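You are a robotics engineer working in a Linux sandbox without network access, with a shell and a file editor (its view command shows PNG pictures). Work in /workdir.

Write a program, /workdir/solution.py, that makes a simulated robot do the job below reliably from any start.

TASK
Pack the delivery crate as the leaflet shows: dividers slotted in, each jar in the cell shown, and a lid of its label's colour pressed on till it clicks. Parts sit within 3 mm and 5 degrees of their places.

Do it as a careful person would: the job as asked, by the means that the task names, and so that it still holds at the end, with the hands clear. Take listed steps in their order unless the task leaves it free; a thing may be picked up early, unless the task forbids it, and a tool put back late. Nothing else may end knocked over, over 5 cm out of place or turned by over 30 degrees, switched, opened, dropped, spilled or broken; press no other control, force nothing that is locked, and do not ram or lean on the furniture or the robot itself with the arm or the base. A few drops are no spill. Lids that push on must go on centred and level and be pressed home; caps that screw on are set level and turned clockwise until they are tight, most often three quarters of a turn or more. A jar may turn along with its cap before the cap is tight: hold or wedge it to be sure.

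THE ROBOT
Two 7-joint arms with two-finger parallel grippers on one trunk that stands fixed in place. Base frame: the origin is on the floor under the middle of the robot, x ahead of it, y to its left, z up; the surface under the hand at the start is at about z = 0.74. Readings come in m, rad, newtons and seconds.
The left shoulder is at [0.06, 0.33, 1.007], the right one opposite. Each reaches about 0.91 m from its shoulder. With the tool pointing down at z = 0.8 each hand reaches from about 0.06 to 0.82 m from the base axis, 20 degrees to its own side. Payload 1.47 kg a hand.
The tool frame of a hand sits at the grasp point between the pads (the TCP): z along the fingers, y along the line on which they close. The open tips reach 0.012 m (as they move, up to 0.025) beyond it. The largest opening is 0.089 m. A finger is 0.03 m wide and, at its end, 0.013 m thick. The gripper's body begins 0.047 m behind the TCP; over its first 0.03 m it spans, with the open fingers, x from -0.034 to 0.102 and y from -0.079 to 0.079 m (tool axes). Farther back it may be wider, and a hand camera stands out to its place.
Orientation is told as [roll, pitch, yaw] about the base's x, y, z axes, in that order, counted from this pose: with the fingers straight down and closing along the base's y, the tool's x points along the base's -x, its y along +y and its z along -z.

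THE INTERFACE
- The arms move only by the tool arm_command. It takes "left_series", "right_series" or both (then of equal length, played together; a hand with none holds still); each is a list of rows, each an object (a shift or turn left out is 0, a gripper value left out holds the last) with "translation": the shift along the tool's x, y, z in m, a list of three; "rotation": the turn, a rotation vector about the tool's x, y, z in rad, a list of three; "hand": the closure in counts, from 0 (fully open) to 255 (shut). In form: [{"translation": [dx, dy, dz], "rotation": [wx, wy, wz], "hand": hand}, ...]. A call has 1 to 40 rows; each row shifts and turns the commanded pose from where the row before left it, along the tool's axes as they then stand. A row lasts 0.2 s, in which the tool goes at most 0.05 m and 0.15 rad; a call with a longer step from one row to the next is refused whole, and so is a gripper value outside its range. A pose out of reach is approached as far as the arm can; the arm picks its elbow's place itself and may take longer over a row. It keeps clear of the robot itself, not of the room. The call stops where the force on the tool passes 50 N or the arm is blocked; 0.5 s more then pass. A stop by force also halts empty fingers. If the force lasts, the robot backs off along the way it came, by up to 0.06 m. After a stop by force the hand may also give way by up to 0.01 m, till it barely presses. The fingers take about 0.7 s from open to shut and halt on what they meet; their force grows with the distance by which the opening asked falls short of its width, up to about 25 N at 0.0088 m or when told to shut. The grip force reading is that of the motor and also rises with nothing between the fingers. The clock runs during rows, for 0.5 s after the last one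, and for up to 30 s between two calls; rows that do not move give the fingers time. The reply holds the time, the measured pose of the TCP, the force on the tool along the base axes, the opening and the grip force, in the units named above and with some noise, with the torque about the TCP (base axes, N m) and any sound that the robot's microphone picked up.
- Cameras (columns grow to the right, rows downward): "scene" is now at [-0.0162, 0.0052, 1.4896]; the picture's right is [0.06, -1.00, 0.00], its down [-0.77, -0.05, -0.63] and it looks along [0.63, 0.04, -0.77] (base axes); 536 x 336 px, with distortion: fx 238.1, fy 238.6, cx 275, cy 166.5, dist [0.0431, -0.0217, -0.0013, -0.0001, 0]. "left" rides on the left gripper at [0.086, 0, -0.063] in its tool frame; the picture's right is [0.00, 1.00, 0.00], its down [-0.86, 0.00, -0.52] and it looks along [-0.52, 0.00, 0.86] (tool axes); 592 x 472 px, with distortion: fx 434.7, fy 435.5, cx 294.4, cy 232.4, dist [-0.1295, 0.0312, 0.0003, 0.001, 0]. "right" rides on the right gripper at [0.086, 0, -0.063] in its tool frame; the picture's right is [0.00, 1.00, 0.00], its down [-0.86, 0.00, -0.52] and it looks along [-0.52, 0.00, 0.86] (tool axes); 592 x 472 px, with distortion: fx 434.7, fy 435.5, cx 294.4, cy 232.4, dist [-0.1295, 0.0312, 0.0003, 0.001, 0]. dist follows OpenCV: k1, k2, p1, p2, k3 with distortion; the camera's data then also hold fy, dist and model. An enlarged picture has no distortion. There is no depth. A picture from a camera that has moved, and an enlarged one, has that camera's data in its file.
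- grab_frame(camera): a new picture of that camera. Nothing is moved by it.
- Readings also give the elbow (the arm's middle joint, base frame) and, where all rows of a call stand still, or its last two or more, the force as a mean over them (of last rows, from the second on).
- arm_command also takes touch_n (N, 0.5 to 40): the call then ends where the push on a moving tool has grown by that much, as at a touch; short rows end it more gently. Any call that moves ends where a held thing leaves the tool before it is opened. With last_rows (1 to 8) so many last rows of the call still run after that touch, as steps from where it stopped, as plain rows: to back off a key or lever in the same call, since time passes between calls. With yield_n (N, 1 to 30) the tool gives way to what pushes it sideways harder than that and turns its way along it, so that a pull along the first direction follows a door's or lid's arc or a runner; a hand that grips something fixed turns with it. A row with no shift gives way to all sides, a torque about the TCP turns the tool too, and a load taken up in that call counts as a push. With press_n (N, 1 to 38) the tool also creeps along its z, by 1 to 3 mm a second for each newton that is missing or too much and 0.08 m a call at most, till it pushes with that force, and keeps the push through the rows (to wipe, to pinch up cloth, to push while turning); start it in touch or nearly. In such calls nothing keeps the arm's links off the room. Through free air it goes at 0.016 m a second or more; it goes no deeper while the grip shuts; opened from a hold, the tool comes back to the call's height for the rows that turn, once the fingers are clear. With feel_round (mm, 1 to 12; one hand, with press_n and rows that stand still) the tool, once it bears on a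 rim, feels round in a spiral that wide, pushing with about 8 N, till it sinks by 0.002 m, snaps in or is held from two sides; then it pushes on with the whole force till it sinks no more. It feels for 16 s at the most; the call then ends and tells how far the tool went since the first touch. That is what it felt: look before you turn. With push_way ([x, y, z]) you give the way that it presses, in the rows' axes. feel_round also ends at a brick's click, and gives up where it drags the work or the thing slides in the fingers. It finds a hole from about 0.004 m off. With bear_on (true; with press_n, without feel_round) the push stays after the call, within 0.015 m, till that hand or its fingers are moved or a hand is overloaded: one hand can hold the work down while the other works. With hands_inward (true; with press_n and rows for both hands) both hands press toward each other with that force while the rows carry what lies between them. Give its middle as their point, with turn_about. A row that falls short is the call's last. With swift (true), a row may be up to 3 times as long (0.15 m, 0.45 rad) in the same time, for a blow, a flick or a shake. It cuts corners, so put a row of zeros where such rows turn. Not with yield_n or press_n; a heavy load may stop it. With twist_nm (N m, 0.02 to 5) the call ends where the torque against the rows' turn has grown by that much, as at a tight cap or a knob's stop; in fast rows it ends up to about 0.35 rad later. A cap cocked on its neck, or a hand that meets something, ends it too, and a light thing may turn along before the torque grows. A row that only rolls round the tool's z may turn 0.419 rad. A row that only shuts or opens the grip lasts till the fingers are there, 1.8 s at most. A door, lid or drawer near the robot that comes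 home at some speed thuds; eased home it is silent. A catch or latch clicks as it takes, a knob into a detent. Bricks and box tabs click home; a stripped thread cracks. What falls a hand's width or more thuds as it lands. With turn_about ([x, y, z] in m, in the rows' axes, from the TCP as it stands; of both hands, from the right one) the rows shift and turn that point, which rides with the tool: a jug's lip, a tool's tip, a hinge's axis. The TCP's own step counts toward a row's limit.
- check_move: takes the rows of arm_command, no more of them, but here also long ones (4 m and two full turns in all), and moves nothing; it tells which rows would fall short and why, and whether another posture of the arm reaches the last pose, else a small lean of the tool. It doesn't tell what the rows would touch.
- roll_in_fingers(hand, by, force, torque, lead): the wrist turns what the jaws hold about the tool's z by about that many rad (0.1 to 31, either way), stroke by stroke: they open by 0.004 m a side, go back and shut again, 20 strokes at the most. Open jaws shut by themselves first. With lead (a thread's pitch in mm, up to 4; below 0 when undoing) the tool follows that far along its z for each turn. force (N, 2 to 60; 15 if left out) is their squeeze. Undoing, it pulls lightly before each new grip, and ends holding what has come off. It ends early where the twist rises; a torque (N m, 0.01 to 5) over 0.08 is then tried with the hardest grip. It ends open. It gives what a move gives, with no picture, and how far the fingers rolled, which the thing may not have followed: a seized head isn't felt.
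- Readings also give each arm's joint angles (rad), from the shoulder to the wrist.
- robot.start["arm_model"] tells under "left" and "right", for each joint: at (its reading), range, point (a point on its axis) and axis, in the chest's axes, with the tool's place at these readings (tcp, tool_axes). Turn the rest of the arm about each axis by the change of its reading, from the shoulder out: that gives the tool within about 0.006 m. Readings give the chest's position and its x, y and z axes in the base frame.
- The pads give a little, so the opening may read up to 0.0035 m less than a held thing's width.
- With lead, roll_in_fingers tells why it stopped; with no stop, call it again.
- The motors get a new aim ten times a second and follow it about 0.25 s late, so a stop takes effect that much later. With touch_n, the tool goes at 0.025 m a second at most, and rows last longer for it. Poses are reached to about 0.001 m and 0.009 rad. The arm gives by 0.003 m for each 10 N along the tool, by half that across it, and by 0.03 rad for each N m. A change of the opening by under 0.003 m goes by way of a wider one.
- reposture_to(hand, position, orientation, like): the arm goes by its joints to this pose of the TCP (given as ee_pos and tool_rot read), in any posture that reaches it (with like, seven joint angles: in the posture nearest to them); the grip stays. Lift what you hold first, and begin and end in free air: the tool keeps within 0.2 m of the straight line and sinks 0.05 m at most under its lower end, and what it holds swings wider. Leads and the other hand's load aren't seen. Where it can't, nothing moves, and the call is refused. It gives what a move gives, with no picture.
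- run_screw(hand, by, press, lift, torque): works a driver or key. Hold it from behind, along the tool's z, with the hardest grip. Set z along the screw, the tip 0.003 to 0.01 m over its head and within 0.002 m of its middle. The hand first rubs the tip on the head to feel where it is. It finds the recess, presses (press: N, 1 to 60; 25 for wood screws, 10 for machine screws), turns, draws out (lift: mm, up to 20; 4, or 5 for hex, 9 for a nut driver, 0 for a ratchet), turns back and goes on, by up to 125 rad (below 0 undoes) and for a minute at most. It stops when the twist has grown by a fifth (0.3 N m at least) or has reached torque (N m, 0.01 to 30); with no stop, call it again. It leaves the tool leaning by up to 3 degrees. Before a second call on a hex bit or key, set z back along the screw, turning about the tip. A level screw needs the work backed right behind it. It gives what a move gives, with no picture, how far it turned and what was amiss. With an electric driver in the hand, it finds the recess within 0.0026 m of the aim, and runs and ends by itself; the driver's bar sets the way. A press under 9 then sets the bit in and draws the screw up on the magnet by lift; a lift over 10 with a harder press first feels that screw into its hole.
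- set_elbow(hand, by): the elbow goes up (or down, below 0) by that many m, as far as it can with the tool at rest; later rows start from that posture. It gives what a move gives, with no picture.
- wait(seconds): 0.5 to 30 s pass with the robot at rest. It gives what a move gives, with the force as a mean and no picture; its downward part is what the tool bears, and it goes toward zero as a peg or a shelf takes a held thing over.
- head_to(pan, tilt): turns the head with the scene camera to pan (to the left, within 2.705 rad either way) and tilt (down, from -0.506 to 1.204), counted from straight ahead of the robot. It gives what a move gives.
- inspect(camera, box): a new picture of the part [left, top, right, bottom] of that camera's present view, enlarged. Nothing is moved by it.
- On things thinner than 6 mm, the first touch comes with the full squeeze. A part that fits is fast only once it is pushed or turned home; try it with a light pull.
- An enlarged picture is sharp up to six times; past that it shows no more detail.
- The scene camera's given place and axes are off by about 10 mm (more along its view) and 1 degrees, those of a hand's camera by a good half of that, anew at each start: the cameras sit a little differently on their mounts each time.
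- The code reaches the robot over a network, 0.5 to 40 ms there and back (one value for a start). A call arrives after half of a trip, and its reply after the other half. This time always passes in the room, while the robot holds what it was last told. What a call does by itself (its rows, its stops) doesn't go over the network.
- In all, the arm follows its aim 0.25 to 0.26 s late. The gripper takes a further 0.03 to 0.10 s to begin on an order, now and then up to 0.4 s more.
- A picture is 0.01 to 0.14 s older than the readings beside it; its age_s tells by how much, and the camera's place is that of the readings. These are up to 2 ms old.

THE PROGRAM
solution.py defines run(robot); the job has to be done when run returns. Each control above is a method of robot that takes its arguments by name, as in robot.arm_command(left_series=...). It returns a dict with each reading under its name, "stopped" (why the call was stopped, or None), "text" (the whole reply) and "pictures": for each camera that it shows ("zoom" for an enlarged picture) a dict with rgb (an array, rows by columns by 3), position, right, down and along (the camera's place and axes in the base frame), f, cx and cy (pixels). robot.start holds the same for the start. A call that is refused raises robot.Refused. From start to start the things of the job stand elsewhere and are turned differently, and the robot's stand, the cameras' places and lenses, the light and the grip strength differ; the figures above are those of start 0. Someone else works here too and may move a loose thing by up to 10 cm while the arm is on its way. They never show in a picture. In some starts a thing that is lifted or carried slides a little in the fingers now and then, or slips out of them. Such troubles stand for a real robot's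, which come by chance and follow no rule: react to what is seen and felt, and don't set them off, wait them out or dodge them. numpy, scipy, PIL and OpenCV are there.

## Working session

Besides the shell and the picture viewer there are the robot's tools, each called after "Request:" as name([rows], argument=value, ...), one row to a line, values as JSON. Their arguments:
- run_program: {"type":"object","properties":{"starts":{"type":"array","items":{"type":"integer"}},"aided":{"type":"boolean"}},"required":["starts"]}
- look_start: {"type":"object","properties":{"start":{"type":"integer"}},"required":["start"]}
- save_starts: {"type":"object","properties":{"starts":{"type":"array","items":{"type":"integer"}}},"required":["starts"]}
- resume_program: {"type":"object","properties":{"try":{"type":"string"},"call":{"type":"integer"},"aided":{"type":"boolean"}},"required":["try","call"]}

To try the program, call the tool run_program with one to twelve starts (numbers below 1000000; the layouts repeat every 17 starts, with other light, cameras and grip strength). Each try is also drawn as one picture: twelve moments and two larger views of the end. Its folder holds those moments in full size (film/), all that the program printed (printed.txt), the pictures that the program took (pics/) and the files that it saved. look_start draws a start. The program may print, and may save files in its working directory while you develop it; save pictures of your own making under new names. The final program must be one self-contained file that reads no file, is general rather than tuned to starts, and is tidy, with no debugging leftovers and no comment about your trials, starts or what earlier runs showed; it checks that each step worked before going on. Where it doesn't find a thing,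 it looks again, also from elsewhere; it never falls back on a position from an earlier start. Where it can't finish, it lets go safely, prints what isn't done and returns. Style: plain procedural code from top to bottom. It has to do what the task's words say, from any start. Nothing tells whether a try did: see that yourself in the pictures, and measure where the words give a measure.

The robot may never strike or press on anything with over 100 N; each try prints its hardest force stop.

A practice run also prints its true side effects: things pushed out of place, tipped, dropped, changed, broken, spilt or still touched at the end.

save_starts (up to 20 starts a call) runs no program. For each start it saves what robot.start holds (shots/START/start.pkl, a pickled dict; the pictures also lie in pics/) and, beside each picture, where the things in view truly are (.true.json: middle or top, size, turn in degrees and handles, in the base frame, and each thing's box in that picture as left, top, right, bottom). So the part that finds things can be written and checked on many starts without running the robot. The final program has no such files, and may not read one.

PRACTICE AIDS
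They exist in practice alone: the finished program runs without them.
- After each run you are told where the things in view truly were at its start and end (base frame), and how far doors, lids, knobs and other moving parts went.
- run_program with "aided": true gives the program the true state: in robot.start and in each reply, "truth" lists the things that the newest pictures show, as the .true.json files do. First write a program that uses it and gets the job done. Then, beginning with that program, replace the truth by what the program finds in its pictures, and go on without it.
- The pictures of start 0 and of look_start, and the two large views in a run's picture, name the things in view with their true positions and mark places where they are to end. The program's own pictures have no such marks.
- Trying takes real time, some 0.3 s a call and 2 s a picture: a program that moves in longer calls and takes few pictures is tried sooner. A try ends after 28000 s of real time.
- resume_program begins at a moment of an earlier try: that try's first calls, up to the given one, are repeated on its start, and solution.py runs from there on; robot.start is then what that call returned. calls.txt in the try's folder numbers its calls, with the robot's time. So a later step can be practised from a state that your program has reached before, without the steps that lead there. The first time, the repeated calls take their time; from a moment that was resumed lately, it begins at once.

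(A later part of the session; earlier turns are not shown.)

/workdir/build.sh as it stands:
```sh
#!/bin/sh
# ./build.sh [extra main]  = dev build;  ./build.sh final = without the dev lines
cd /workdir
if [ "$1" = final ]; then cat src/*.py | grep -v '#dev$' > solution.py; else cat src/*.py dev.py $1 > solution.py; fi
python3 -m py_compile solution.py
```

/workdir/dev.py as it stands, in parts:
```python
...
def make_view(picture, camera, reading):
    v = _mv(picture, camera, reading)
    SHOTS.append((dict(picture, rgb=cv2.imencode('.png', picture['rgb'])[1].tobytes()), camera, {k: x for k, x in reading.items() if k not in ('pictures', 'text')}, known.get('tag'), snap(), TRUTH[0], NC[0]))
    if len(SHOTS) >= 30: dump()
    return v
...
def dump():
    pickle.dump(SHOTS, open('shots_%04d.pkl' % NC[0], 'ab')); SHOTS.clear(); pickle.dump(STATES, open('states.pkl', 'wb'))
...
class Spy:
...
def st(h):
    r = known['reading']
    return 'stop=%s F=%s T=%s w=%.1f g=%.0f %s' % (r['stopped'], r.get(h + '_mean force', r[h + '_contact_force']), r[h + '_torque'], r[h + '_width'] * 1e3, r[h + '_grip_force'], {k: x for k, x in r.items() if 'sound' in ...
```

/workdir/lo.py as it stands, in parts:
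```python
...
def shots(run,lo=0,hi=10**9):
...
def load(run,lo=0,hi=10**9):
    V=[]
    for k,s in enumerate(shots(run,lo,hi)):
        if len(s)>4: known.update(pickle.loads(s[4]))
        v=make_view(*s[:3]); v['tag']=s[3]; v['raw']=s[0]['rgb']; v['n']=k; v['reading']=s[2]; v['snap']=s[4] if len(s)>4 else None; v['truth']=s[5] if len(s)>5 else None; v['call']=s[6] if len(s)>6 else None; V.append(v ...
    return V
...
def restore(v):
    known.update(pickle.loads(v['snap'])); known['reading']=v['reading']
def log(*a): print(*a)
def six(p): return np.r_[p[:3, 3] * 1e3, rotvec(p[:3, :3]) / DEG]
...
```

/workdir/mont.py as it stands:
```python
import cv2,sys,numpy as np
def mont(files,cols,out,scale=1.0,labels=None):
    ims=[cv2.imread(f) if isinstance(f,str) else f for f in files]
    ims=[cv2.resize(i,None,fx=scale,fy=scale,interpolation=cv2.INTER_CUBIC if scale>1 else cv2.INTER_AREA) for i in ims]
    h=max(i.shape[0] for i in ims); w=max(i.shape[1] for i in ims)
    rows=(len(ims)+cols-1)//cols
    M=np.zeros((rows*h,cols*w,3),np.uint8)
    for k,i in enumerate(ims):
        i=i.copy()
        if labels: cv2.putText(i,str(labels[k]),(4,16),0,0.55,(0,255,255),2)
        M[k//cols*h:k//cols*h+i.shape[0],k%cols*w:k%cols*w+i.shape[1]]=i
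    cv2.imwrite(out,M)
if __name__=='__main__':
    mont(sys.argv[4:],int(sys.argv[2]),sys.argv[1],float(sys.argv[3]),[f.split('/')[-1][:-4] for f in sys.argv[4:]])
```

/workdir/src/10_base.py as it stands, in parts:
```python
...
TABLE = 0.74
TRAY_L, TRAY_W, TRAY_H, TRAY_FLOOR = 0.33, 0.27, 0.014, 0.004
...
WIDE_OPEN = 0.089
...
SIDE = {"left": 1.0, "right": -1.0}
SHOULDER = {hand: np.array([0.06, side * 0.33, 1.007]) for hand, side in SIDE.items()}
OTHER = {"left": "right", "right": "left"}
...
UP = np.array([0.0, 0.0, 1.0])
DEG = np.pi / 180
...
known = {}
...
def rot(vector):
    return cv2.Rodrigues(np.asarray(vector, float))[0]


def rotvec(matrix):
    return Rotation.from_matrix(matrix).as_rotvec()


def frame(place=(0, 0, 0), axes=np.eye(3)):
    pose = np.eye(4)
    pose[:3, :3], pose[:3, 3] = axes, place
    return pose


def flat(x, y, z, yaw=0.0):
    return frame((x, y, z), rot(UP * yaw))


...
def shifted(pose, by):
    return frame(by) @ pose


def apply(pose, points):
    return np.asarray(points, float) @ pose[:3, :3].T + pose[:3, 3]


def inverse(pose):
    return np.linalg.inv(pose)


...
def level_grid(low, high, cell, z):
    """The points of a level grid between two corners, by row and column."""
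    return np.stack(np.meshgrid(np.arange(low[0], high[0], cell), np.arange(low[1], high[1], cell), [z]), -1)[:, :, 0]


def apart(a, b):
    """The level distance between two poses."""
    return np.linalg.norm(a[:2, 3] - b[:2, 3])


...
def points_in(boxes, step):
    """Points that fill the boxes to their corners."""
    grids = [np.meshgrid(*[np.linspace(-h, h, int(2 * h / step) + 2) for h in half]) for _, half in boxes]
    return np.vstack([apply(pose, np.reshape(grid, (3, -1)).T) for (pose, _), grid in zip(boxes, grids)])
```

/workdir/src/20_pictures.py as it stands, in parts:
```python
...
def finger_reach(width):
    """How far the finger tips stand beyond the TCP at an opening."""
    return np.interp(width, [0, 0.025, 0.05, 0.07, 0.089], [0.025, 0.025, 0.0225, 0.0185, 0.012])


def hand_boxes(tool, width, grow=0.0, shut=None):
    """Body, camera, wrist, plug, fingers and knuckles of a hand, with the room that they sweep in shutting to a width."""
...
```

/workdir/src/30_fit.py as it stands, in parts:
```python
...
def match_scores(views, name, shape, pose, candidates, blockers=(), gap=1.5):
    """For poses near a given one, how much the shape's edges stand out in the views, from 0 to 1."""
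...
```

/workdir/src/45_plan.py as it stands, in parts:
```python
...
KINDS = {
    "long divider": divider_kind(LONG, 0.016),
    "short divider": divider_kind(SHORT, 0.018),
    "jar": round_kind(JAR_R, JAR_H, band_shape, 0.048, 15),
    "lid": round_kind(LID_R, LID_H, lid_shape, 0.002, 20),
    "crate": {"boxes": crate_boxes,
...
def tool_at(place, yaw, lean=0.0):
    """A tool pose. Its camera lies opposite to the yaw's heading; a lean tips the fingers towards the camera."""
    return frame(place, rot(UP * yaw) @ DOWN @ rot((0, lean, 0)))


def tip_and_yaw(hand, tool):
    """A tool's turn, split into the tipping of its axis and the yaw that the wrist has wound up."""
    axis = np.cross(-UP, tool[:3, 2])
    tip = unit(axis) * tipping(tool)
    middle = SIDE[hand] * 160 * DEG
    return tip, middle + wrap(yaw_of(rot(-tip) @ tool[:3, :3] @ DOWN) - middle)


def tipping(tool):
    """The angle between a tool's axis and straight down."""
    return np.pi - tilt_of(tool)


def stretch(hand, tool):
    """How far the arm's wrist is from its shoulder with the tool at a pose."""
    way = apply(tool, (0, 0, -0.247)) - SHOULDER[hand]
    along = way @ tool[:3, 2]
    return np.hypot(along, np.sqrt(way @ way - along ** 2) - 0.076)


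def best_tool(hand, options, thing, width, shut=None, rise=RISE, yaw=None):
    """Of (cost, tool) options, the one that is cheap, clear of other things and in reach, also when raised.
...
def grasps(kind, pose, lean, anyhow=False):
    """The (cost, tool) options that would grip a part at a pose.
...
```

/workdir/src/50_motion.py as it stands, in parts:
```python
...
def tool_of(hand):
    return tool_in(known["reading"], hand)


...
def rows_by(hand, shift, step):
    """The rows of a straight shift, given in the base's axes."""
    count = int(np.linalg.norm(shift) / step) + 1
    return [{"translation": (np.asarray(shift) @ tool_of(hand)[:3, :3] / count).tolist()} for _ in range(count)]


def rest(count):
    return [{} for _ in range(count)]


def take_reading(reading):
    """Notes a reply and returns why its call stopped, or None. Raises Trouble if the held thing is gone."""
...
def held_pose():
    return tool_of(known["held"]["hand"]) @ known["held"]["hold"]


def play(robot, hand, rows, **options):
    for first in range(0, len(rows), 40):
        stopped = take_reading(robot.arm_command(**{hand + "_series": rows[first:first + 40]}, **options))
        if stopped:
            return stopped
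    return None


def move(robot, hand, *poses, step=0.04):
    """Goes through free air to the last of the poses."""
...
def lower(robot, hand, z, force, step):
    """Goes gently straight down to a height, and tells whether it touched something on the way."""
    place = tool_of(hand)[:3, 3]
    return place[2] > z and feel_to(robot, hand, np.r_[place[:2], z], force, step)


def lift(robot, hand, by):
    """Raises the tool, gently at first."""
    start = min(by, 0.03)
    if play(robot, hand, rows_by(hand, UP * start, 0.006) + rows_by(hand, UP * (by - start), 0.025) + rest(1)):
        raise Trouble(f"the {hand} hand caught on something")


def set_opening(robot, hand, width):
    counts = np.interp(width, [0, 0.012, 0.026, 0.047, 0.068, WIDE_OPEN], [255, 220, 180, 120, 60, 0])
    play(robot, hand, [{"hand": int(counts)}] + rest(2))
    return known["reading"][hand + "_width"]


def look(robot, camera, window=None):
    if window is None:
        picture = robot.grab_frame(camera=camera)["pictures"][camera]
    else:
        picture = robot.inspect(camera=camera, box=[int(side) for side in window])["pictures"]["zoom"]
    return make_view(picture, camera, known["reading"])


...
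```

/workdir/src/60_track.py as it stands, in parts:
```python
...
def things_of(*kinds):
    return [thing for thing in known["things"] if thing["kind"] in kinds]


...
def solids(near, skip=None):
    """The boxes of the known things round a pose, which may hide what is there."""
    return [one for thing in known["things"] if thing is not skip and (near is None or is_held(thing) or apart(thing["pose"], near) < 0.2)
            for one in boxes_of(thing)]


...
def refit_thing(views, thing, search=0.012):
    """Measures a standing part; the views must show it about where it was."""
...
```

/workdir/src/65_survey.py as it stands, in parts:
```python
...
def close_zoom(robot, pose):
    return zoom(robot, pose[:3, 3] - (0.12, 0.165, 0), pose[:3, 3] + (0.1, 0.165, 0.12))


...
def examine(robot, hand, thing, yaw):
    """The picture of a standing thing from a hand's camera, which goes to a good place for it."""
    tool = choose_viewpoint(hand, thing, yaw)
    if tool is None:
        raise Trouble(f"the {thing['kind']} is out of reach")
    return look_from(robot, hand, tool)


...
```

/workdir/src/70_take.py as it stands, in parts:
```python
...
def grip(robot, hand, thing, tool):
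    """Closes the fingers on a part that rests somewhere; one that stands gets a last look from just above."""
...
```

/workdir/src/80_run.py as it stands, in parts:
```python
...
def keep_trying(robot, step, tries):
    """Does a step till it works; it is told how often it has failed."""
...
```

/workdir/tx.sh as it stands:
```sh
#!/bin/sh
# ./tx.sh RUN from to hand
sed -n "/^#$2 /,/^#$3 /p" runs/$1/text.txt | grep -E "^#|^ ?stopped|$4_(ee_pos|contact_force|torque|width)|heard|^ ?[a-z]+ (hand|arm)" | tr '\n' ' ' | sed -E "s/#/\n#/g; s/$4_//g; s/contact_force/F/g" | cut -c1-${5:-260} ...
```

View /workdir/tmp/a.png

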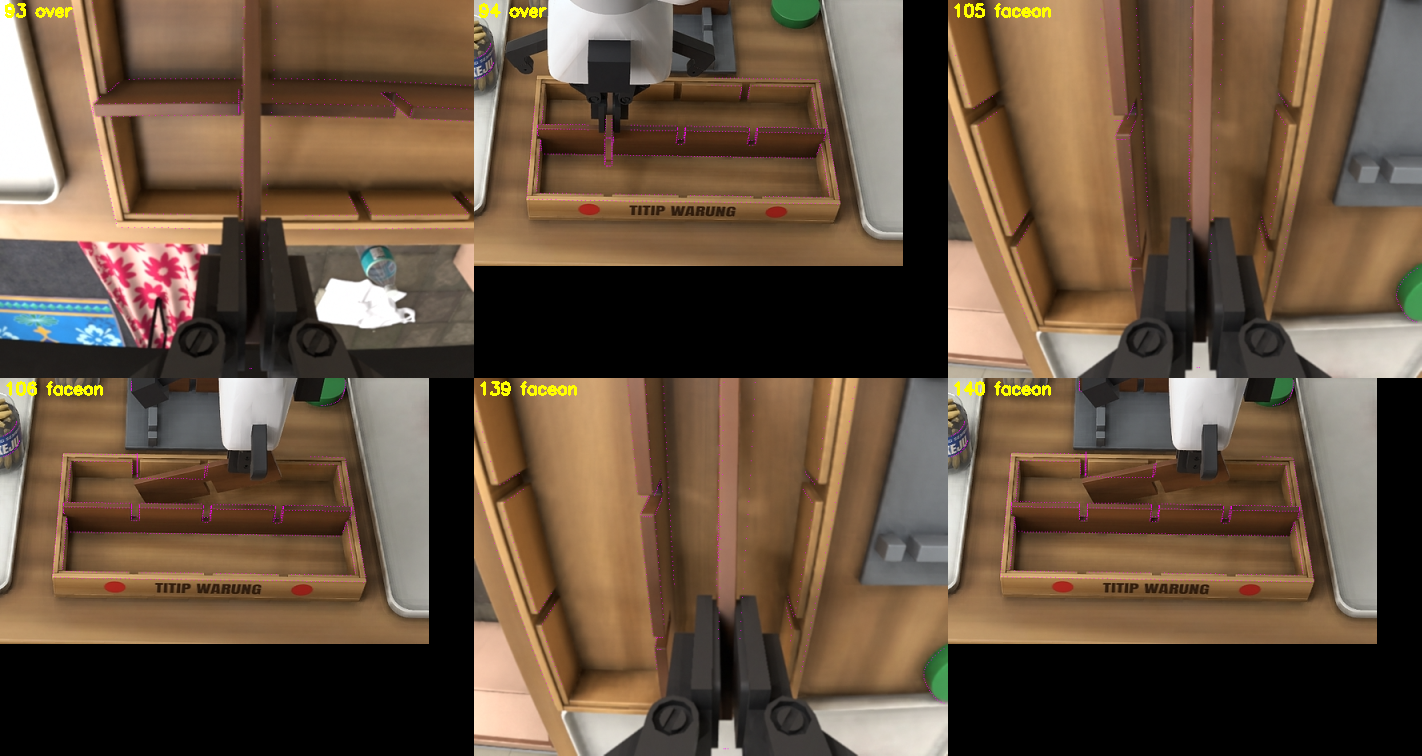

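```bash
cd /workdir && cat > t45.py <<'E'
exec(open("lo.py").read())
for call in (106,123,140):
    V=load('017_start111',call-1,call); restore(V[-1])
    held=known['held']; thing, tool = held["thing"], tool_of(held["hand"])
    pose, pads = tool @ held["hold"], tool @ frame(UP * 0.012)
    name, shape, blockers = thing.get("colour", "any"), KINDS[thing["kind"]]["shape"], solids(pose, thing)
    for steps,turns in ((np.arange(-0.014, 0.0141, 0.001),np.arange(-20, 21, 2)),(np.arange(-0.021, 0.0211, 0.0015),np.arange(-36, 37, 2))):
        t=time.time()
        P=[(x,z,a) for x in steps for z in steps for a in turns]
        slid = [pads @ frame((x, 0, z), rot((0, turn*DEG, 0))) @ inverse(pads) @ pose for x,z,turn in P]
        for vs in (V,V[1:]):
            s=match_scores(vs,name,shape,pose,slid,blockers,2.0); o=np.argsort(-s)[:4]
            print(call,len(vs),[(round(P[k][0]*1e3),round(P[k][1]*1e3),int(P[k][2]),round(float(s[k]),2)) for k in o],'%.1fs'%(time.time()-t))
E
python3 t45.py
cat > ev2.py <<'E'
exec(open("lo.py").read())
A=[]
for run in sorted(glob.glob('runs/'+sys.argv[1]+'*')):
    run=run[5:]; fs=sorted(glob.glob(f'runs/{run}/shots_*.pkl')); S=shots(run,int(fs[-2][-8:-4]) if len(fs)>1 else 0)
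    E=[s for s in S if s[3]=='end']
    if not E: continue
    s=E[0]; T=s[5]; T=T['things'] if isinstance(T,dict) else T; known.update(pickle.loads(s[4]))
    J=np.array([t['centre'][:2] for t in T if t['name'].endswith('label jar')]); d=[];e=[]
    for l in things_of('lid'):
        p=l['pose'][:2,3]; j=J[np.linalg.norm(J-p,axis=1).argmin()]; d.append(p-j); e.append(j-(known['crate']['pose']@l['place'])[:2,3])
    d=np.array(d)*1e3; e=np.array(e)*1e3; c=[t for t in T if 'crate' in t['name']][0]['centre'][:2]
    print(run,'own-true mean',d.mean(0),'sd',d.std(0),'crate',(known['crate']['pose'][:2,3]-c)*1e3,'true err',np.linalg.norm(e+d.mean(0),axis=1).round(1))
E
python3 ev2.py 017
```

```text
106 2 [(-14, -7, 20, 0.57), (-14, -14, 20, 0.57), (-14, -9, 20, 0.57), (-14, -13, 20, 0.57)] 7.4s
106 1 [(7, 13, -20, 0.74), (7, 14, -20, 0.72), (6, 14, -18, 0.72), (9, 8, -20, 0.71)] 9.6s
106 2 [(-12, 6, 28, 0.62), (-13, 5, 26, 0.61), (-9, 5, 34, 0.61), (-13, 6, 28, 0.6)] 13.1s
106 1 [(6, 15, -18, 0.73), (-20, -20, 14, 0.72), (8, 14, -22, 0.72), (5, 17, -16, 0.71)] 17.7s
123 2 [(-14, -14, 20, 0.65), (-14, -13, 20, 0.65), (-14, -12, 20, 0.65), (-13, -14, 20, 0.64)] 7.0s
123 1 [(7, 13, -20, 0.72), (8, 10, -20, 0.72), (6, 14, -20, 0.72), (6, 14, -18, 0.71)] 9.1s
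123 2 [(-13, 9, 30, 0.69), (-9, 8, 36, 0.69), (-13, 8, 28, 0.69), (-12, 8, 30, 0.69)] 12.0s
123 1 [(6, 15, -20, 0.74), (6, 15, -18, 0.73), (5, 18, -18, 0.72), (5, 17, -18, 0.72)] 16.4s
140 2 [(7, 14, -20, 0.71), (7, 14, -18, 0.67), (7, 13, -20, 0.66), (7, 13, -18, 0.66)] 6.3s
140 1 [(7, 14, -20, 0.78), (8, 11, -20, 0.74), (7, 13, -18, 0.73), (7, 13, -20, 0.73)] 8.6s
140 2 [(6, 17, -18, 0.71), (6, 17, -20, 0.71), (3, 21, -14, 0.71), (6, 15, -18, 0.71)] 13.3s
140 1 [(6, 17, -18, 0.78), (5, 18, -16, 0.77), (6, 15, -18, 0.76), (8, 14, -20, 0.75)] 17.7s
017_start102 own-true mean [-0.67  0.26] sd [0.29 0.27] crate [-1.05  0.63] true err [0.6 0.9 1.5 1.7 0.7 0.5 0.5 0.7]
017_start103 own-true mean [-0.55 -0.53] sd [0.37 0.29] crate [-1.47 -0.21] true err [0.4 1.6 0.4 1.1 0.9 1.2 2.  0.7]
017_start104 own-true mean [ 0.18 -0.51] sd [0.33 0.29] crate [-0.33 -1.14] true err [0.2 1.  0.1 2.  1.  0.9 0.9 0.1]
017_start105 own-true mean [-0.89 -0.33] sd [0.37 0.35] crate [-1.64 -0.01] true err [1.4 1.9 0.4 0.8 1.  1.1 0.4 1.6]
017_start109 own-true mean [-0.14 -0.81] sd [0.35 0.23] crate [-0.86 -0.89] true err [0.9 0.9 1.5 1.5 0.6 1.8 0.9 0.8]
017_start111 own-true mean [-0.39  0.06] sd [0.18 0.46] crate [-0.75  0.27] true err [0.4 0.2 0.6 0.1 0.3 0.7 0.5 0.3]
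017_start115 own-true mean [0.51 0.39] sd [0.29 0.24] crate [-0.18  0.13] true err [0.6 1.5 0.4 0.1 0.9 0.6 1.2 0.6]
017_start117 own-true mean [-0.33  0.01] sd [0.29 0.28] crate [-0.45 -0.1 ] true err [0.9 1.6 1.8 0.8 0.7 1.9 1.  0.6]
```

```bash
cd /workdir && python3 - <<'E'
import re,glob,numpy as np
R={}
for f in glob.glob('runs/017_*/text.txt'):
    for c in open(f).read().split('\n#'):
        for h in('left','right'):
            m=re.search(h+r'_mean force: (\[.*?\])',c)
            if not m or h+'_series' not in c.split('\n')[0]: continue
            w=float(re.search(h+r'_width: (\S+)',c).group(1)); g=float(re.search(h+r'_grip_force: (\S+)',c).group(1)); z=eval(re.search(h+r'_ee_pos: (\[.*?\])',c).group(1))[2]
            if z<0.87: continue
            k='empty' if g<10 or w<.002 else 'div' if w<.008 else 'jar' if w<.053 else 'lid'
            R.setdefault(k,[]).append(eval(m.group(1))+eval(re.search(h+r'_torque: (\[.*?\])',c).group(1)))
np.set_printoptions(precision=2,suppress=True)
for k,v in R.items():
    v=np.array(v); print(k,len(v),'Fz',np.percentile(v[:,2],[0,1,50,99,100]),'T',np.percentile(np.linalg.norm(v[:,3:],axis=1),[50,99,100]))
E
./tx.sh 017_start116 427 434 right 200; python3 -c "
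import pickle
s=pickle.load(open('shots/14/start.pkl','rb')); print([k for k in s])
import json
for t in json.load(open('shots/14/pics/000_scene.true.json'))['things']:
    if 'lid' in t['name']: print(t)
"
```

```text
empty 2043 Fz [-0.69 -0.39  0.02  0.57  0.93] T [0.03 0.07 0.09]
div 83 Fz [-0.64 -0.61 -0.23  0.14  0.15] T [0.03 0.07 0.07]
jar 138 Fz [-1.16 -1.06 -0.71 -0.12  0.1 ] T [0.03 0.08 0.22]
lid 167 Fz [-3.86 -3.76 -0.14  5.6   8.21] T [0.04 0.66 0.99]

#427 arm_command {'series': 10}  ee_pos: [0.6454, -0.4509, 0.8734] F: [-0.1, 0.8, -3.4] torque: [-0.48, -0.2, 0.02] width: 0.0549 
#428 arm_command {'series': 17}  ee_pos: [0.4663, 0.054, 0.8818] F: [-0.2, 0.3, -4.0] torque: [-0.44, -0.21, 0.02] width: 0.0549 heard: thud, thud, thud 
#429 arm_command {'series': 4}  ee_pos: [0.4664, 0.054, 0.8817] F: [-1.4, -0.3, -3.4] torque: [-0.46, -0.2, 0.02] width: 0.0549 
#430 arm_command {'series': 5}  ee_pos: [0.4662, 0.0525, 0.8782] F: [0.4, 0.2, -3.4] torque: [-0.49, -0.18, 0.01] width: 0.0549 
#431 grab_frame {'camera': 'right'}  
#432 inspect {'camera': 'scene', 'box': [208, 143, 326, 222]}  
#433 reposture_to {'hand': 'right', 'position': [0.4648551492384026, 0.05238681014682658, 0.8655796031420273], 'orientation': [-0.0004517700884651976, 0.10890279652564572, -2.500792312515917], 'like':
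#434 arm_command {'series': 6, 'touch_n': 2}  

['stopped', 'text', 'clock', 'left_ee_pos', 'left_tool_rot', 'left_contact_force', 'left_torque', 'left_width', 'left_grip_force', 'left_joint angles', 'left_elbow', 'right_ee_pos', 'right_tool_rot', 'right_contact_force', 'right_torque', 'right_width', 'right_grip_force', 'right_joint angles', 'right_elbow', 'chest position', 'chest axes', 'head pan, tilt', 'pictures', 'arm_model']
{'name': 'yellow jar lid', 'centre': [0.5, -0.315, 0.751], 'size': [0.055, 0.055, 0.014], 'yaw': -90.0, 'tilt': 0, 'foot_top_z': [0.744, 0.758], 'box': [362, 181, 378, 195]}
{'name': 'red jar lid', 'centre': [0.7, -0.231, 0.751], 'size': [0.055, 0.055, 0.014], 'yaw': -90.0, 'tilt': 0, 'foot_top_z': [0.744, 0.758], 'box': [335, 144, 348, 155]}
{'name': 'green jar lid', 'centre': [0.646, -0.449, 0.752], 'size': [0.055, 0.055, 0.014], 'yaw': 0.0, 'tilt': 0, 'foot_top_z': [0.745, 0.759], 'box': [388, 154, 403, 166]}
```

```bash
cd /workdir && cat > main_stuck.py <<'E'


# ---- dev experiment: the lid that sits on the tray's rim
import os
def choose_pin(hand):
    holder, part = OTHER[hand], held_pose()
    tray = min(things_of("tray"), key=lambda tray: apart(tray["pose"], part))
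    inner = level_grid((0.03 - TRAY_L / 2, 0.03 - TRAY_W / 2), (TRAY_L / 2 - 0.03, TRAY_W / 2 - 0.03), 0.015, TRAY_FLOOR)
    options = []
    for spot, lean in itertools.product(apply(tray["pose"], inner.reshape(-1, 3)), (0, 0.4, 0.7, 0.9)):
        tool = tool_at(spot + UP * (0.004 + 0.015 * np.sin(lean)), np.arctan2(*(SHOULDER[hand] - spot)[1::-1]), lean) @ frame(-UP * finger_reach(0))
        options.append((0.2 * apart(frame(spot), part), tool))
    known["felt"].append(points_in(hand_boxes(tool_of(holder), WIDE_OPEN, 0.01), 0.01))
    tool = best_tool(hand, sorted(options, key=lambda option: option[0]), None, 0, rise=0.07)[1]
    known["felt"].pop()
    return tool

def both():
    return 'R %s %s | L %s' % (six(tool_of('right'))[:3], st('right'), st('left')[:70])

def pin(robot):
    tool = choose_pin('left'); log('pin', six(tool), tipping(tool) / DEG, stretch('left', tool))
    set_opening(robot, 'left', 0)
    move(robot, 'left', shifted(tool, UP * 0.16) @ frame(-UP * 0.1), shifted(tool, UP * 0.07))
    lower(robot, 'left', tool[2, 3] - 0.012, 3, 0.003)
    play(robot, 'left', rows_by('left', -UP * 0.003, 0.001) + rest(3)); log('pinned', both())

def unpin(robot):
    lift(robot, 'left', 0.07); move(robot, 'left', shifted(tool_of('left'), UP * 0.09) @ frame(-UP * 0.1))

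def step(robot, shift=(0, 0, 0), turn=(0, 0, 0), about=None, n=2, what=''):
    t = tool_of('right'); about = t[:3, 3] if about is None else about
    move_ = frame(np.array(about) + shift) @ frame(axes=rot(np.array(turn) * DEG)) @ frame(-np.array(about))
    poses = [frame(np.array(about) + np.array(shift) * k / n) @ frame(axes=rot(np.array(turn) * DEG * k / n)) @ frame(-np.array(about)) @ t for k in range(n + 1)]
    rows = [{'translation': (inverse(a) @ b)[:3, 3].tolist(), 'rotation': rotvec((inverse(a) @ b)[:3, :3]).tolist()} for a, b in zip(poses, poses[1:])]
    play(robot, 'right', rows + rest(4)); log(what, shift, turn, both())
    return known['reading']['right_mean force'][2] if 'right_mean force' in known['reading'] else 0

def shot(robot):
    known['tag'] = 'exp'; close_zoom(robot, flat(.6, -.4, TABLE)); look(robot, 'right')

def run(robot):
    robot = Spy(robot)
    crate = {"kind": "crate", "pose": np.eye(4)}
    known.update(reading=robot.start, heard="", held=None, hand="right", crate=crate, things=[crate], tried=[], sought=[], felt=[],
                 offset={hand: np.zeros(6) for hand in SIDE}, mount={camera: np.zeros(6) for camera in ("left", "right", "scene")})
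    for camera in known["mount"]:
        known["scene"] = make_view(robot.start["pictures"][camera], camera, robot.start)
    variant = int(os.getcwd().split('start')[-1]) // 17 % 6
    log('variant', variant)
    try:
        keep_trying(robot, withdraw, 2)
        for one in (measure_crate, read_leaflet, find_dividers, survey):
            keep_trying(robot, one, 5)
        thing = min(things_of('lid'), key=lambda t: apart(t['pose'], flat(.646, -.449, 0)))
        refit_thing([examine(robot, 'right', thing, -np.pi * .75)], thing, 0.024)
        yaw = -90 if variant != 5 else -135
        tool = min((t for c, t in grasps('lid', thing['pose'], 0)), key=lambda t: abs(tip_and_yaw('right', t)[1] / DEG - (-180 if variant != 5 else -143)))
        grip(robot, 'right', thing, tool)
        z0 = tool_of('right')[2, 3]; c = held_pose()[:3, 3]
        for k in range(4): step(robot, (0, 0, 0.003), what='lift')
        shot(robot)
        step(robot, (0, 0, z0 - tool_of('right')[2, 3]), n=4, what='back')
        if variant in (0, 5):
            pin(robot)
            for k in range(12):
                if step(robot, (0, 0, 0.002), what='pull') < -24: break
            shot(robot)
            for k in range(3): take_reading(robot.wait(seconds=3)); log('wait', both())
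        if variant == 1:
            pin(robot)
            for k in range(8):
                step(robot, (0, 0, 0.002), what='pull')
                step(robot, turn=(0, 0, 6)); step(robot, turn=(0, 0, -12), n=4); step(robot, turn=(0, 0, 6))
        if variant == 2:
            pin(robot)
            for k in range(8):
                step(robot, (0, 0, 0.002), what='pull')
                step(robot, (0.004, 0, 0)); step(robot, (-0.008, 0, 0), n=4); step(robot, (0.004, 0, 0))
        if variant == 3:
            for k in range(8):
                step(robot, turn=(-3, 0, 0), about=np.r_[c[0], c[1] + 0.03, 0.744], what='roll')
            shot(robot)
            step(robot, turn=(24, 0, 0), about=np.r_[c[0], c[1] + 0.03, 0.756], n=8, what='unroll')
        if variant == 4:
            for k in range(5):
                step(robot, (0, 0, 0.001), what='up')
                step(robot, turn=(0, 8, 0), about=c, n=3); step(robot, turn=(0, -16, 0), about=c, n=6); step(robot, turn=(0, 8, 0), about=c, n=3)
        shot(robot)
        if variant in (0, 1, 2, 5): unpin(robot)
        step(robot, (0, 0, z0 + 0.025 - tool_of('right')[2, 3]), n=6, what='test')
        shot(robot)
    except Trouble as trouble:
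        print(f"Stopped because {trouble}."); shot(robot)
    finally:
        dump()
E
cat > t46.py <<'E'
exec(open("lo.py").read())
V=load('017_start116',422,422); restore(V[0]); src=open('main_stuck.py').read(); exec(src[:src.index('def both')])
t=min(things_of('lid'), key=lambda t: apart(t['pose'], flat(.646, -.449, 0)))
known['held']={'hand':'right','thing':t,'hold':inverse(tool_of('right'))@t['pose'],'width':.055}
t0=time.time(); p=choose_pin('left'); print(six(p),apply(p,UP*.025),tipping(p)/DEG,stretch('left',p),stretch('left',shifted(p, UP * 0.16) @ frame(-UP * 0.1)),time.time()-t0)
E
python3 t46.py
```

```text
[ 591.94 -329.23  775.29  130.99  -62.62   63.27] [ 0.6  -0.34  0.76] 51.566201561774086 0.6217915699441288 0.5347311642228832 0.43585753440856934
```

```bash
cd /workdir && ./build.sh main_stuck.py
```

```text
(no output)
```

Request:
run_program(starts=[14,31,48,65,82,99], aided=true)

```text
start 14: the program ran to its end; ended at 230 s after 93 calls; force stops 0; side effects: cr lid2 is still touched; picture: runs/018_start14/film.png
truly, at the start (base frame, m): delivery crate middle [0.499, 0.017, 0.759], turned 89.0 degrees; long divider middle [0.638, 0.007, 0.767], turned -85.0 degrees; short divider middle [0.673, 0.01, 0.767], turned -85.0 degrees; short divider middle [0.709, 0.013, 0.767], turned -85.0 degrees; short divider middle [0.745, 0.016, 0.767], turned -85.0 degrees; yellow label jar middle [0.593, 0.347, 0.783], turned -163.0 degrees; red label jar middle [0.5, 0.399, 0.783], turned -90.0 degrees; green label jar middle [0.681, 0.209, 0.783], turned 163.0 degrees; blue label jar middle [0.737, 0.327, 0.783], turned 128.0 degrees; green label jar middle [0.596, 0.482, 0.779], turned 152.0 degrees; yellow label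 jar middle [0.76, 0.138, 0.779], turned -78.0 degrees; blue label jar middle [0.591, 0.218, 0.783], turned -64.0 degrees; red label jar middle [0.479, 0.28, 0.783], turned 66.0 degrees; yellow jar lid middle [0.5, -0.315, 0.751], turned -90.0 degrees; red jar lid middle [0.7, -0.231, 0.751], turned -90.0 degrees; green jar lid middle [0.646, -0.449, 0.752], turned 0.0 degrees
truly, at the end (base frame, m): delivery crate middle [0.499, 0.017, 0.759], turned 89.0 degrees; long divider middle [0.638, 0.007, 0.767], turned -85.0 degrees; short divider middle [0.673, 0.01, 0.767], turned -85.0 degrees; short divider middle [0.709, 0.013, 0.767], turned -85.0 degrees; short divider middle [0.745, 0.016, 0.767], turned -85.0 degrees; yellow label jar middle [0.593, 0.347, 0.783], turned -163.0 degrees; red label jar middle [0.5, 0.399, 0.783], turned -90.0 degrees; green label jar middle [0.681, 0.209, 0.783], turned 163.0 degrees; blue label jar middle [0.737, 0.327, 0.783], turned 128.0 degrees; green label jar middle [0.596, 0.482, 0.779], turned 152.0 degrees; yellow label jar middle [0.76, 0.138, 0.779], turned -78.0 degrees; blue label jar middle [0.591, 0.218, 0.783], turned -64.0 degrees; red label jar middle [0.479, 0.28, 0.783], turned 66.0 degrees; yellow jar lid middle [0.501, -0.315, 0.758], turned -90.0 degrees; red jar lid middle [0.7, -0.232, 0.777], turned -90.0 degrees; green jar lid middle [0.646, -0.449, 0.777], turned 0.0 degrees

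start 31: the program ran to its end; ended at 271 s after 120 calls; force stops 0; side effects: cr lid2 is still touched; picture: runs/018_start31/film.png
truly, at the start (base frame, m): delivery crate middle [0.499, 0.017, 0.759], turned 89.0 degrees; long divider middle [0.638, 0.007, 0.767], turned -85.0 degrees; short divider middle [0.673, 0.01, 0.767], turned -85.0 degrees; short divider middle [0.709, 0.013, 0.767], turned -85.0 degrees; short divider middle [0.745, 0.016, 0.767], turned -85.0 degrees; yellow label jar middle [0.593, 0.347, 0.783], turned -163.0 degrees; red label jar middle [0.5, 0.399, 0.783], turned -90.0 degrees; green label jar middle [0.681, 0.209, 0.783], turned 163.0 degrees; blue label jar middle [0.737, 0.327, 0.783], turned 128.0 degrees; green label jar middle [0.596, 0.482, 0.779], turned 152.0 degrees; yellow label jar middle [0.76, 0.138, 0.779], turned -78.0 degrees; blue label jar middle [0.591, 0.218, 0.783], turned -64.0 degrees; red label jar middle [0.479, 0.28, 0.783], turned 66.0 degrees; yellow jar lid middle [0.5, -0.315, 0.751], turned -90.0 degrees; red jar lid middle [0.7, -0.231, 0.751], turned -90.0 degrees; green jar lid middle [0.646, -0.449, 0.752], turned 0.0 degrees
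truly, at the end (base frame, m): delivery crate middle [0.499, 0.017, 0.759], turned 89.0 degrees; long divider middle [0.638, 0.007, 0.767], turned -85.0 degrees; short divider middle [0.673, 0.01, 0.767], turned -85.0 degrees; short divider middle [0.709, 0.013, 0.767], turned -85.0 degrees; short divider middle [0.745, 0.016, 0.767], turned -85.0 degrees; yellow label jar middle [0.593, 0.347, 0.783], turned -163.0 degrees; red label jar middle [0.5, 0.399, 0.783], turned -90.0 degrees; green label jar middle [0.681, 0.209, 0.783], turned 163.0 degrees; blue label jar middle [0.737, 0.327, 0.783], turned 128.0 degrees; green label jar middle [0.596, 0.482, 0.779], turned 152.0 degrees; yellow label jar middle [0.76, 0.138, 0.779], turned -78.0 degrees; blue label jar middle [0.591, 0.218, 0.783], turned -64.0 degrees; red label jar middle [0.479, 0.28, 0.783], turned 66.0 degrees; yellow jar lid middle [0.494, -0.321, 0.757], turned -88.0 degrees; red jar lid middle [0.691, -0.229, 0.768], turned -88.0 degrees; green jar lid middle [0.645, -0.448, 0.77], turned 2.0 degrees

start 48: the program ran to its end; ended at 265 s after 114 calls; force stops 0; side effects: cr lid2 is still touched; picture: runs/018_start48/film.png
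truly, at the start (base frame, m): delivery crate middle [0.499, 0.017, 0.759], turned 89.0 degrees; long divider middle [0.638, 0.007, 0.767], turned -85.0 degrees; short divider middle [0.673, 0.01, 0.767], turned -85.0 degrees; short divider middle [0.709, 0.013, 0.767], turned -85.0 degrees; short divider middle [0.745, 0.016, 0.767], turned -85.0 degrees; yellow label jar middle [0.593, 0.347, 0.783], turned -163.0 degrees; red label jar middle [0.5, 0.399, 0.783], turned -90.0 degrees; green label jar middle [0.681, 0.209, 0.783], turned 163.0 degrees; blue label jar middle [0.737, 0.327, 0.783], turned 128.0 degrees; green label jar middle [0.596, 0.482, 0.779], turned 152.0 degrees; yellow label jar middle [0.76, 0.138, 0.779], turned -78.0 degrees; blue label jar middle [0.591, 0.218, 0.783], turned -64.0 degrees; red label jar middle [0.479, 0.28, 0.783], turned 66.0 degrees; yellow jar lid middle [0.5, -0.315, 0.751], turned -90.0 degrees; red jar lid middle [0.7, -0.231, 0.751], turned -90.0 degrees; green jar lid middle [0.646, -0.449, 0.752], turned 0.0 degrees
truly, at the end (base frame, m): delivery crate middle [0.499, 0.017, 0.759], turned 89.0 degrees; long divider middle [0.638, 0.007, 0.767], turned -85.0 degrees; short divider middle [0.673, 0.01, 0.767], turned -85.0 degrees; short divider middle [0.709, 0.013, 0.767], turned -85.0 degrees; short divider middle [0.745, 0.016, 0.767], turned -85.0 degrees; yellow label jar middle [0.593, 0.347, 0.783], turned -163.0 degrees; red label jar middle [0.5, 0.399, 0.783], turned -90.0 degrees; green label jar middle [0.681, 0.209, 0.783], turned 163.0 degrees; blue label jar middle [0.737, 0.327, 0.783], turned 128.0 degrees; green label jar middle [0.596, 0.482, 0.779], turned 152.0 degrees; yellow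 label jar middle [0.76, 0.138, 0.779], turned -78.0 degrees; blue label jar middle [0.591, 0.218, 0.783], turned -64.0 degrees; red label jar middle [0.479, 0.28, 0.783], turned 66.0 degrees; yellow jar lid middle [0.502, -0.316, 0.759], turned -90.0 degrees; red jar lid middle [0.701, -0.231, 0.777], turned -90.0 degrees; green jar lid middle [0.647, -0.449, 0.779], turned 0.0 degrees

start 65: the program ran to its end; ended at 176 s after 69 calls; force stops 0; side effects: cr lid2 is still touched; picture: runs/018_start65/film.png
truly, at the start (base frame, m): delivery crate middle [0.499, 0.017, 0.759], turned 89.0 degrees; long divider middle [0.638, 0.007, 0.767], turned -85.0 degrees; short divider middle [0.673, 0.01, 0.767], turned -85.0 degrees; short divider middle [0.709, 0.013, 0.767], turned -85.0 degrees; short divider middle [0.745, 0.016, 0.767], turned -85.0 degrees; yellow label jar middle [0.593, 0.347, 0.783], turned -163.0 degrees; red label jar middle [0.5, 0.399, 0.783], turned -90.0 degrees; green label jar middle [0.681, 0.209, 0.783], turned 163.0 degrees; blue label jar middle [0.737, 0.327, 0.783], turned 128.0 degrees; green label jar middle [0.596, 0.482, 0.779], turned 152.0 degrees; yellow label jar middle [0.76, 0.138, 0.779], turned -78.0 degrees; blue label jar middle [0.591, 0.218, 0.783], turned -64.0 degrees; red label jar middle [0.479, 0.28, 0.783], turned 66.0 degrees; yellow jar lid middle [0.5, -0.315, 0.751], turned -90.0 degrees; red jar lid middle [0.7, -0.231, 0.751], turned -90.0 degrees; green jar lid middle [0.646, -0.449, 0.752], turned 0.0 degrees
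truly, at the end (base frame, m): delivery crate middle [0.499, 0.017, 0.759], turned 89.0 degrees; long divider middle [0.638, 0.007, 0.767], turned -85.0 degrees; short divider middle [0.673, 0.01, 0.767], turned -85.0 degrees; short divider middle [0.709, 0.013, 0.767], turned -85.0 degrees; short divider middle [0.745, 0.016, 0.767], turned -85.0 degrees; yellow label jar middle [0.593, 0.347, 0.783], turned -163.0 degrees; red label jar middle [0.5, 0.399, 0.783], turned -90.0 degrees; green label jar middle [0.681, 0.209, 0.783], turned 163.0 degrees; blue label jar middle [0.737, 0.327, 0.783], turned 128.0 degrees; green label jar middle [0.596, 0.482, 0.779], turned 152.0 degrees; yellow label jar middle [0.76, 0.138, 0.779], turned -78.0 degrees; blue label jar middle [0.591, 0.218, 0.783], turned -64.0 degrees; red label jar middle [0.479, 0.28, 0.783], turned 66.0 degrees; yellow jar lid middle [0.503, -0.324, 0.751], turned -91.0 degrees; red jar lid middle [0.703, -0.241, 0.751], turned -91.0 degrees; green jar lid middle [0.647, -0.459, 0.752], turned -1.0 degrees
Stopped because it slipped out of the fingers.

start 82: the program ran to its end; ended at 182 s after 74 calls; force stops 0; side effects: cr lid2 is still touched; picture: runs/018_start82/film.png
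truly, at the start (base frame, m): delivery crate middle [0.499, 0.017, 0.759], turned 89.0 degrees; long divider middle [0.638, 0.007, 0.767], turned -85.0 degrees; short divider middle [0.673, 0.01, 0.767], turned -85.0 degrees; short divider middle [0.709, 0.013, 0.767], turned -85.0 degrees; short divider middle [0.745, 0.016, 0.767], turned -85.0 degrees; yellow label jar middle [0.593, 0.347, 0.783], turned -163.0 degrees; red label jar middle [0.5, 0.399, 0.783], turned -90.0 degrees; green label jar middle [0.681, 0.209, 0.783], turned 163.0 degrees; blue label jar middle [0.737, 0.327, 0.783], turned 128.0 degrees; green label jar middle [0.596, 0.482, 0.779], turned 152.0 degrees; yellow label jar middle [0.76, 0.138, 0.779], turned -78.0 degrees; blue label jar middle [0.591, 0.218, 0.783], turned -64.0 degrees; red label jar middle [0.479, 0.28, 0.783], turned 66.0 degrees; yellow jar lid middle [0.5, -0.315, 0.751], turned -90.0 degrees; red jar lid middle [0.7, -0.231, 0.751], turned -90.0 degrees; green jar lid middle [0.646, -0.449, 0.752], turned 0.0 degrees
truly, at the end (base frame, m): delivery crate middle [0.499, 0.017, 0.759], turned 89.0 degrees; long divider middle [0.638, 0.007, 0.767], turned -85.0 degrees; short divider middle [0.673, 0.01, 0.767], turned -85.0 degrees; short divider middle [0.709, 0.013, 0.767], turned -85.0 degrees; short divider middle [0.745, 0.016, 0.767], turned -85.0 degrees; yellow label jar middle [0.593, 0.347, 0.783], turned -163.0 degrees; red label jar middle [0.5, 0.399, 0.783], turned -90.0 degrees; green label jar middle [0.681, 0.209, 0.783], turned 163.0 degrees; blue label jar middle [0.737, 0.327, 0.783], turned 128.0 degrees; green label jar middle [0.596, 0.482, 0.779], turned 152.0 degrees; yellow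 label jar middle [0.76, 0.138, 0.779], turned -78.0 degrees; blue label jar middle [0.591, 0.218, 0.783], turned -64.0 degrees; red label jar middle [0.479, 0.28, 0.783], turned 66.0 degrees; yellow jar lid middle [0.5, -0.316, 0.751], turned -90.0 degrees; red jar lid middle [0.7, -0.232, 0.751], turned -90.0 degrees; green jar lid middle [0.646, -0.449, 0.752], turned 0.0 degrees
Stopped because it slipped out of the fingers.

start 99: the program ran to its end; ended at 224 s after 92 calls; force stops 0; side effects: cr lid2 is still touched; picture: runs/018_start99/film.png
truly, at the start (base frame, m): delivery crate middle [0.499, 0.017, 0.759], turned 89.0 degrees; long divider middle [0.638, 0.007, 0.767], turned -85.0 degrees; short divider middle [0.673, 0.01, 0.767], turned -85.0 degrees; short divider middle [0.709, 0.013, 0.767], turned -85.0 degrees; short divider middle [0.745, 0.016, 0.767], turned -85.0 degrees; yellow label jar middle [0.593, 0.347, 0.783], turned -163.0 degrees; red label jar middle [0.5, 0.399, 0.783], turned -90.0 degrees; green label jar middle [0.681, 0.209, 0.783], turned 163.0 degrees; blue label jar middle [0.737, 0.327, 0.783], turned 128.0 degrees; green label jar middle [0.596, 0.482, 0.779], turned 152.0 degrees; yellow label jar middle [0.76, 0.138, 0.779], turned -78.0 degrees; blue label jar middle [0.591, 0.218, 0.783], turned -64.0 degrees; red label jar middle [0.479, 0.28, 0.783], turned 66.0 degrees; yellow jar lid middle [0.5, -0.315, 0.751], turned -90.0 degrees; red jar lid middle [0.7, -0.231, 0.751], turned -90.0 degrees; green jar lid middle [0.646, -0.449, 0.752], turned 0.0 degrees
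truly, at the end (base frame, m): delivery crate middle [0.499, 0.017, 0.759], turned 89.0 degrees; long divider middle [0.638, 0.007, 0.767], turned -85.0 degrees; short divider middle [0.673, 0.01, 0.767], turned -85.0 degrees; short divider middle [0.709, 0.013, 0.767], turned -85.0 degrees; short divider middle [0.745, 0.016, 0.767], turned -85.0 degrees; yellow label jar middle [0.593, 0.347, 0.783], turned -163.0 degrees; red label jar middle [0.5, 0.399, 0.783], turned -90.0 degrees; green label jar middle [0.681, 0.209, 0.783], turned 163.0 degrees; blue label jar middle [0.737, 0.327, 0.783], turned 128.0 degrees; green label jar middle [0.596, 0.482, 0.779], turned 152.0 degrees; yellow label jar middle [0.76, 0.138, 0.779], turned -78.0 degrees; blue label jar middle [0.591, 0.218, 0.783], turned -64.0 degrees; red label jar middle [0.479, 0.28, 0.783], turned 66.0 degrees; yellow jar lid middle [0.5, -0.316, 0.763], turned -90.0 degrees; green jar lid middle [0.646, -0.449, 0.776], turned 0.0 degrees; blue jar lid middle [0.606, -0.291, 0.761], turned -65.0 degrees
```

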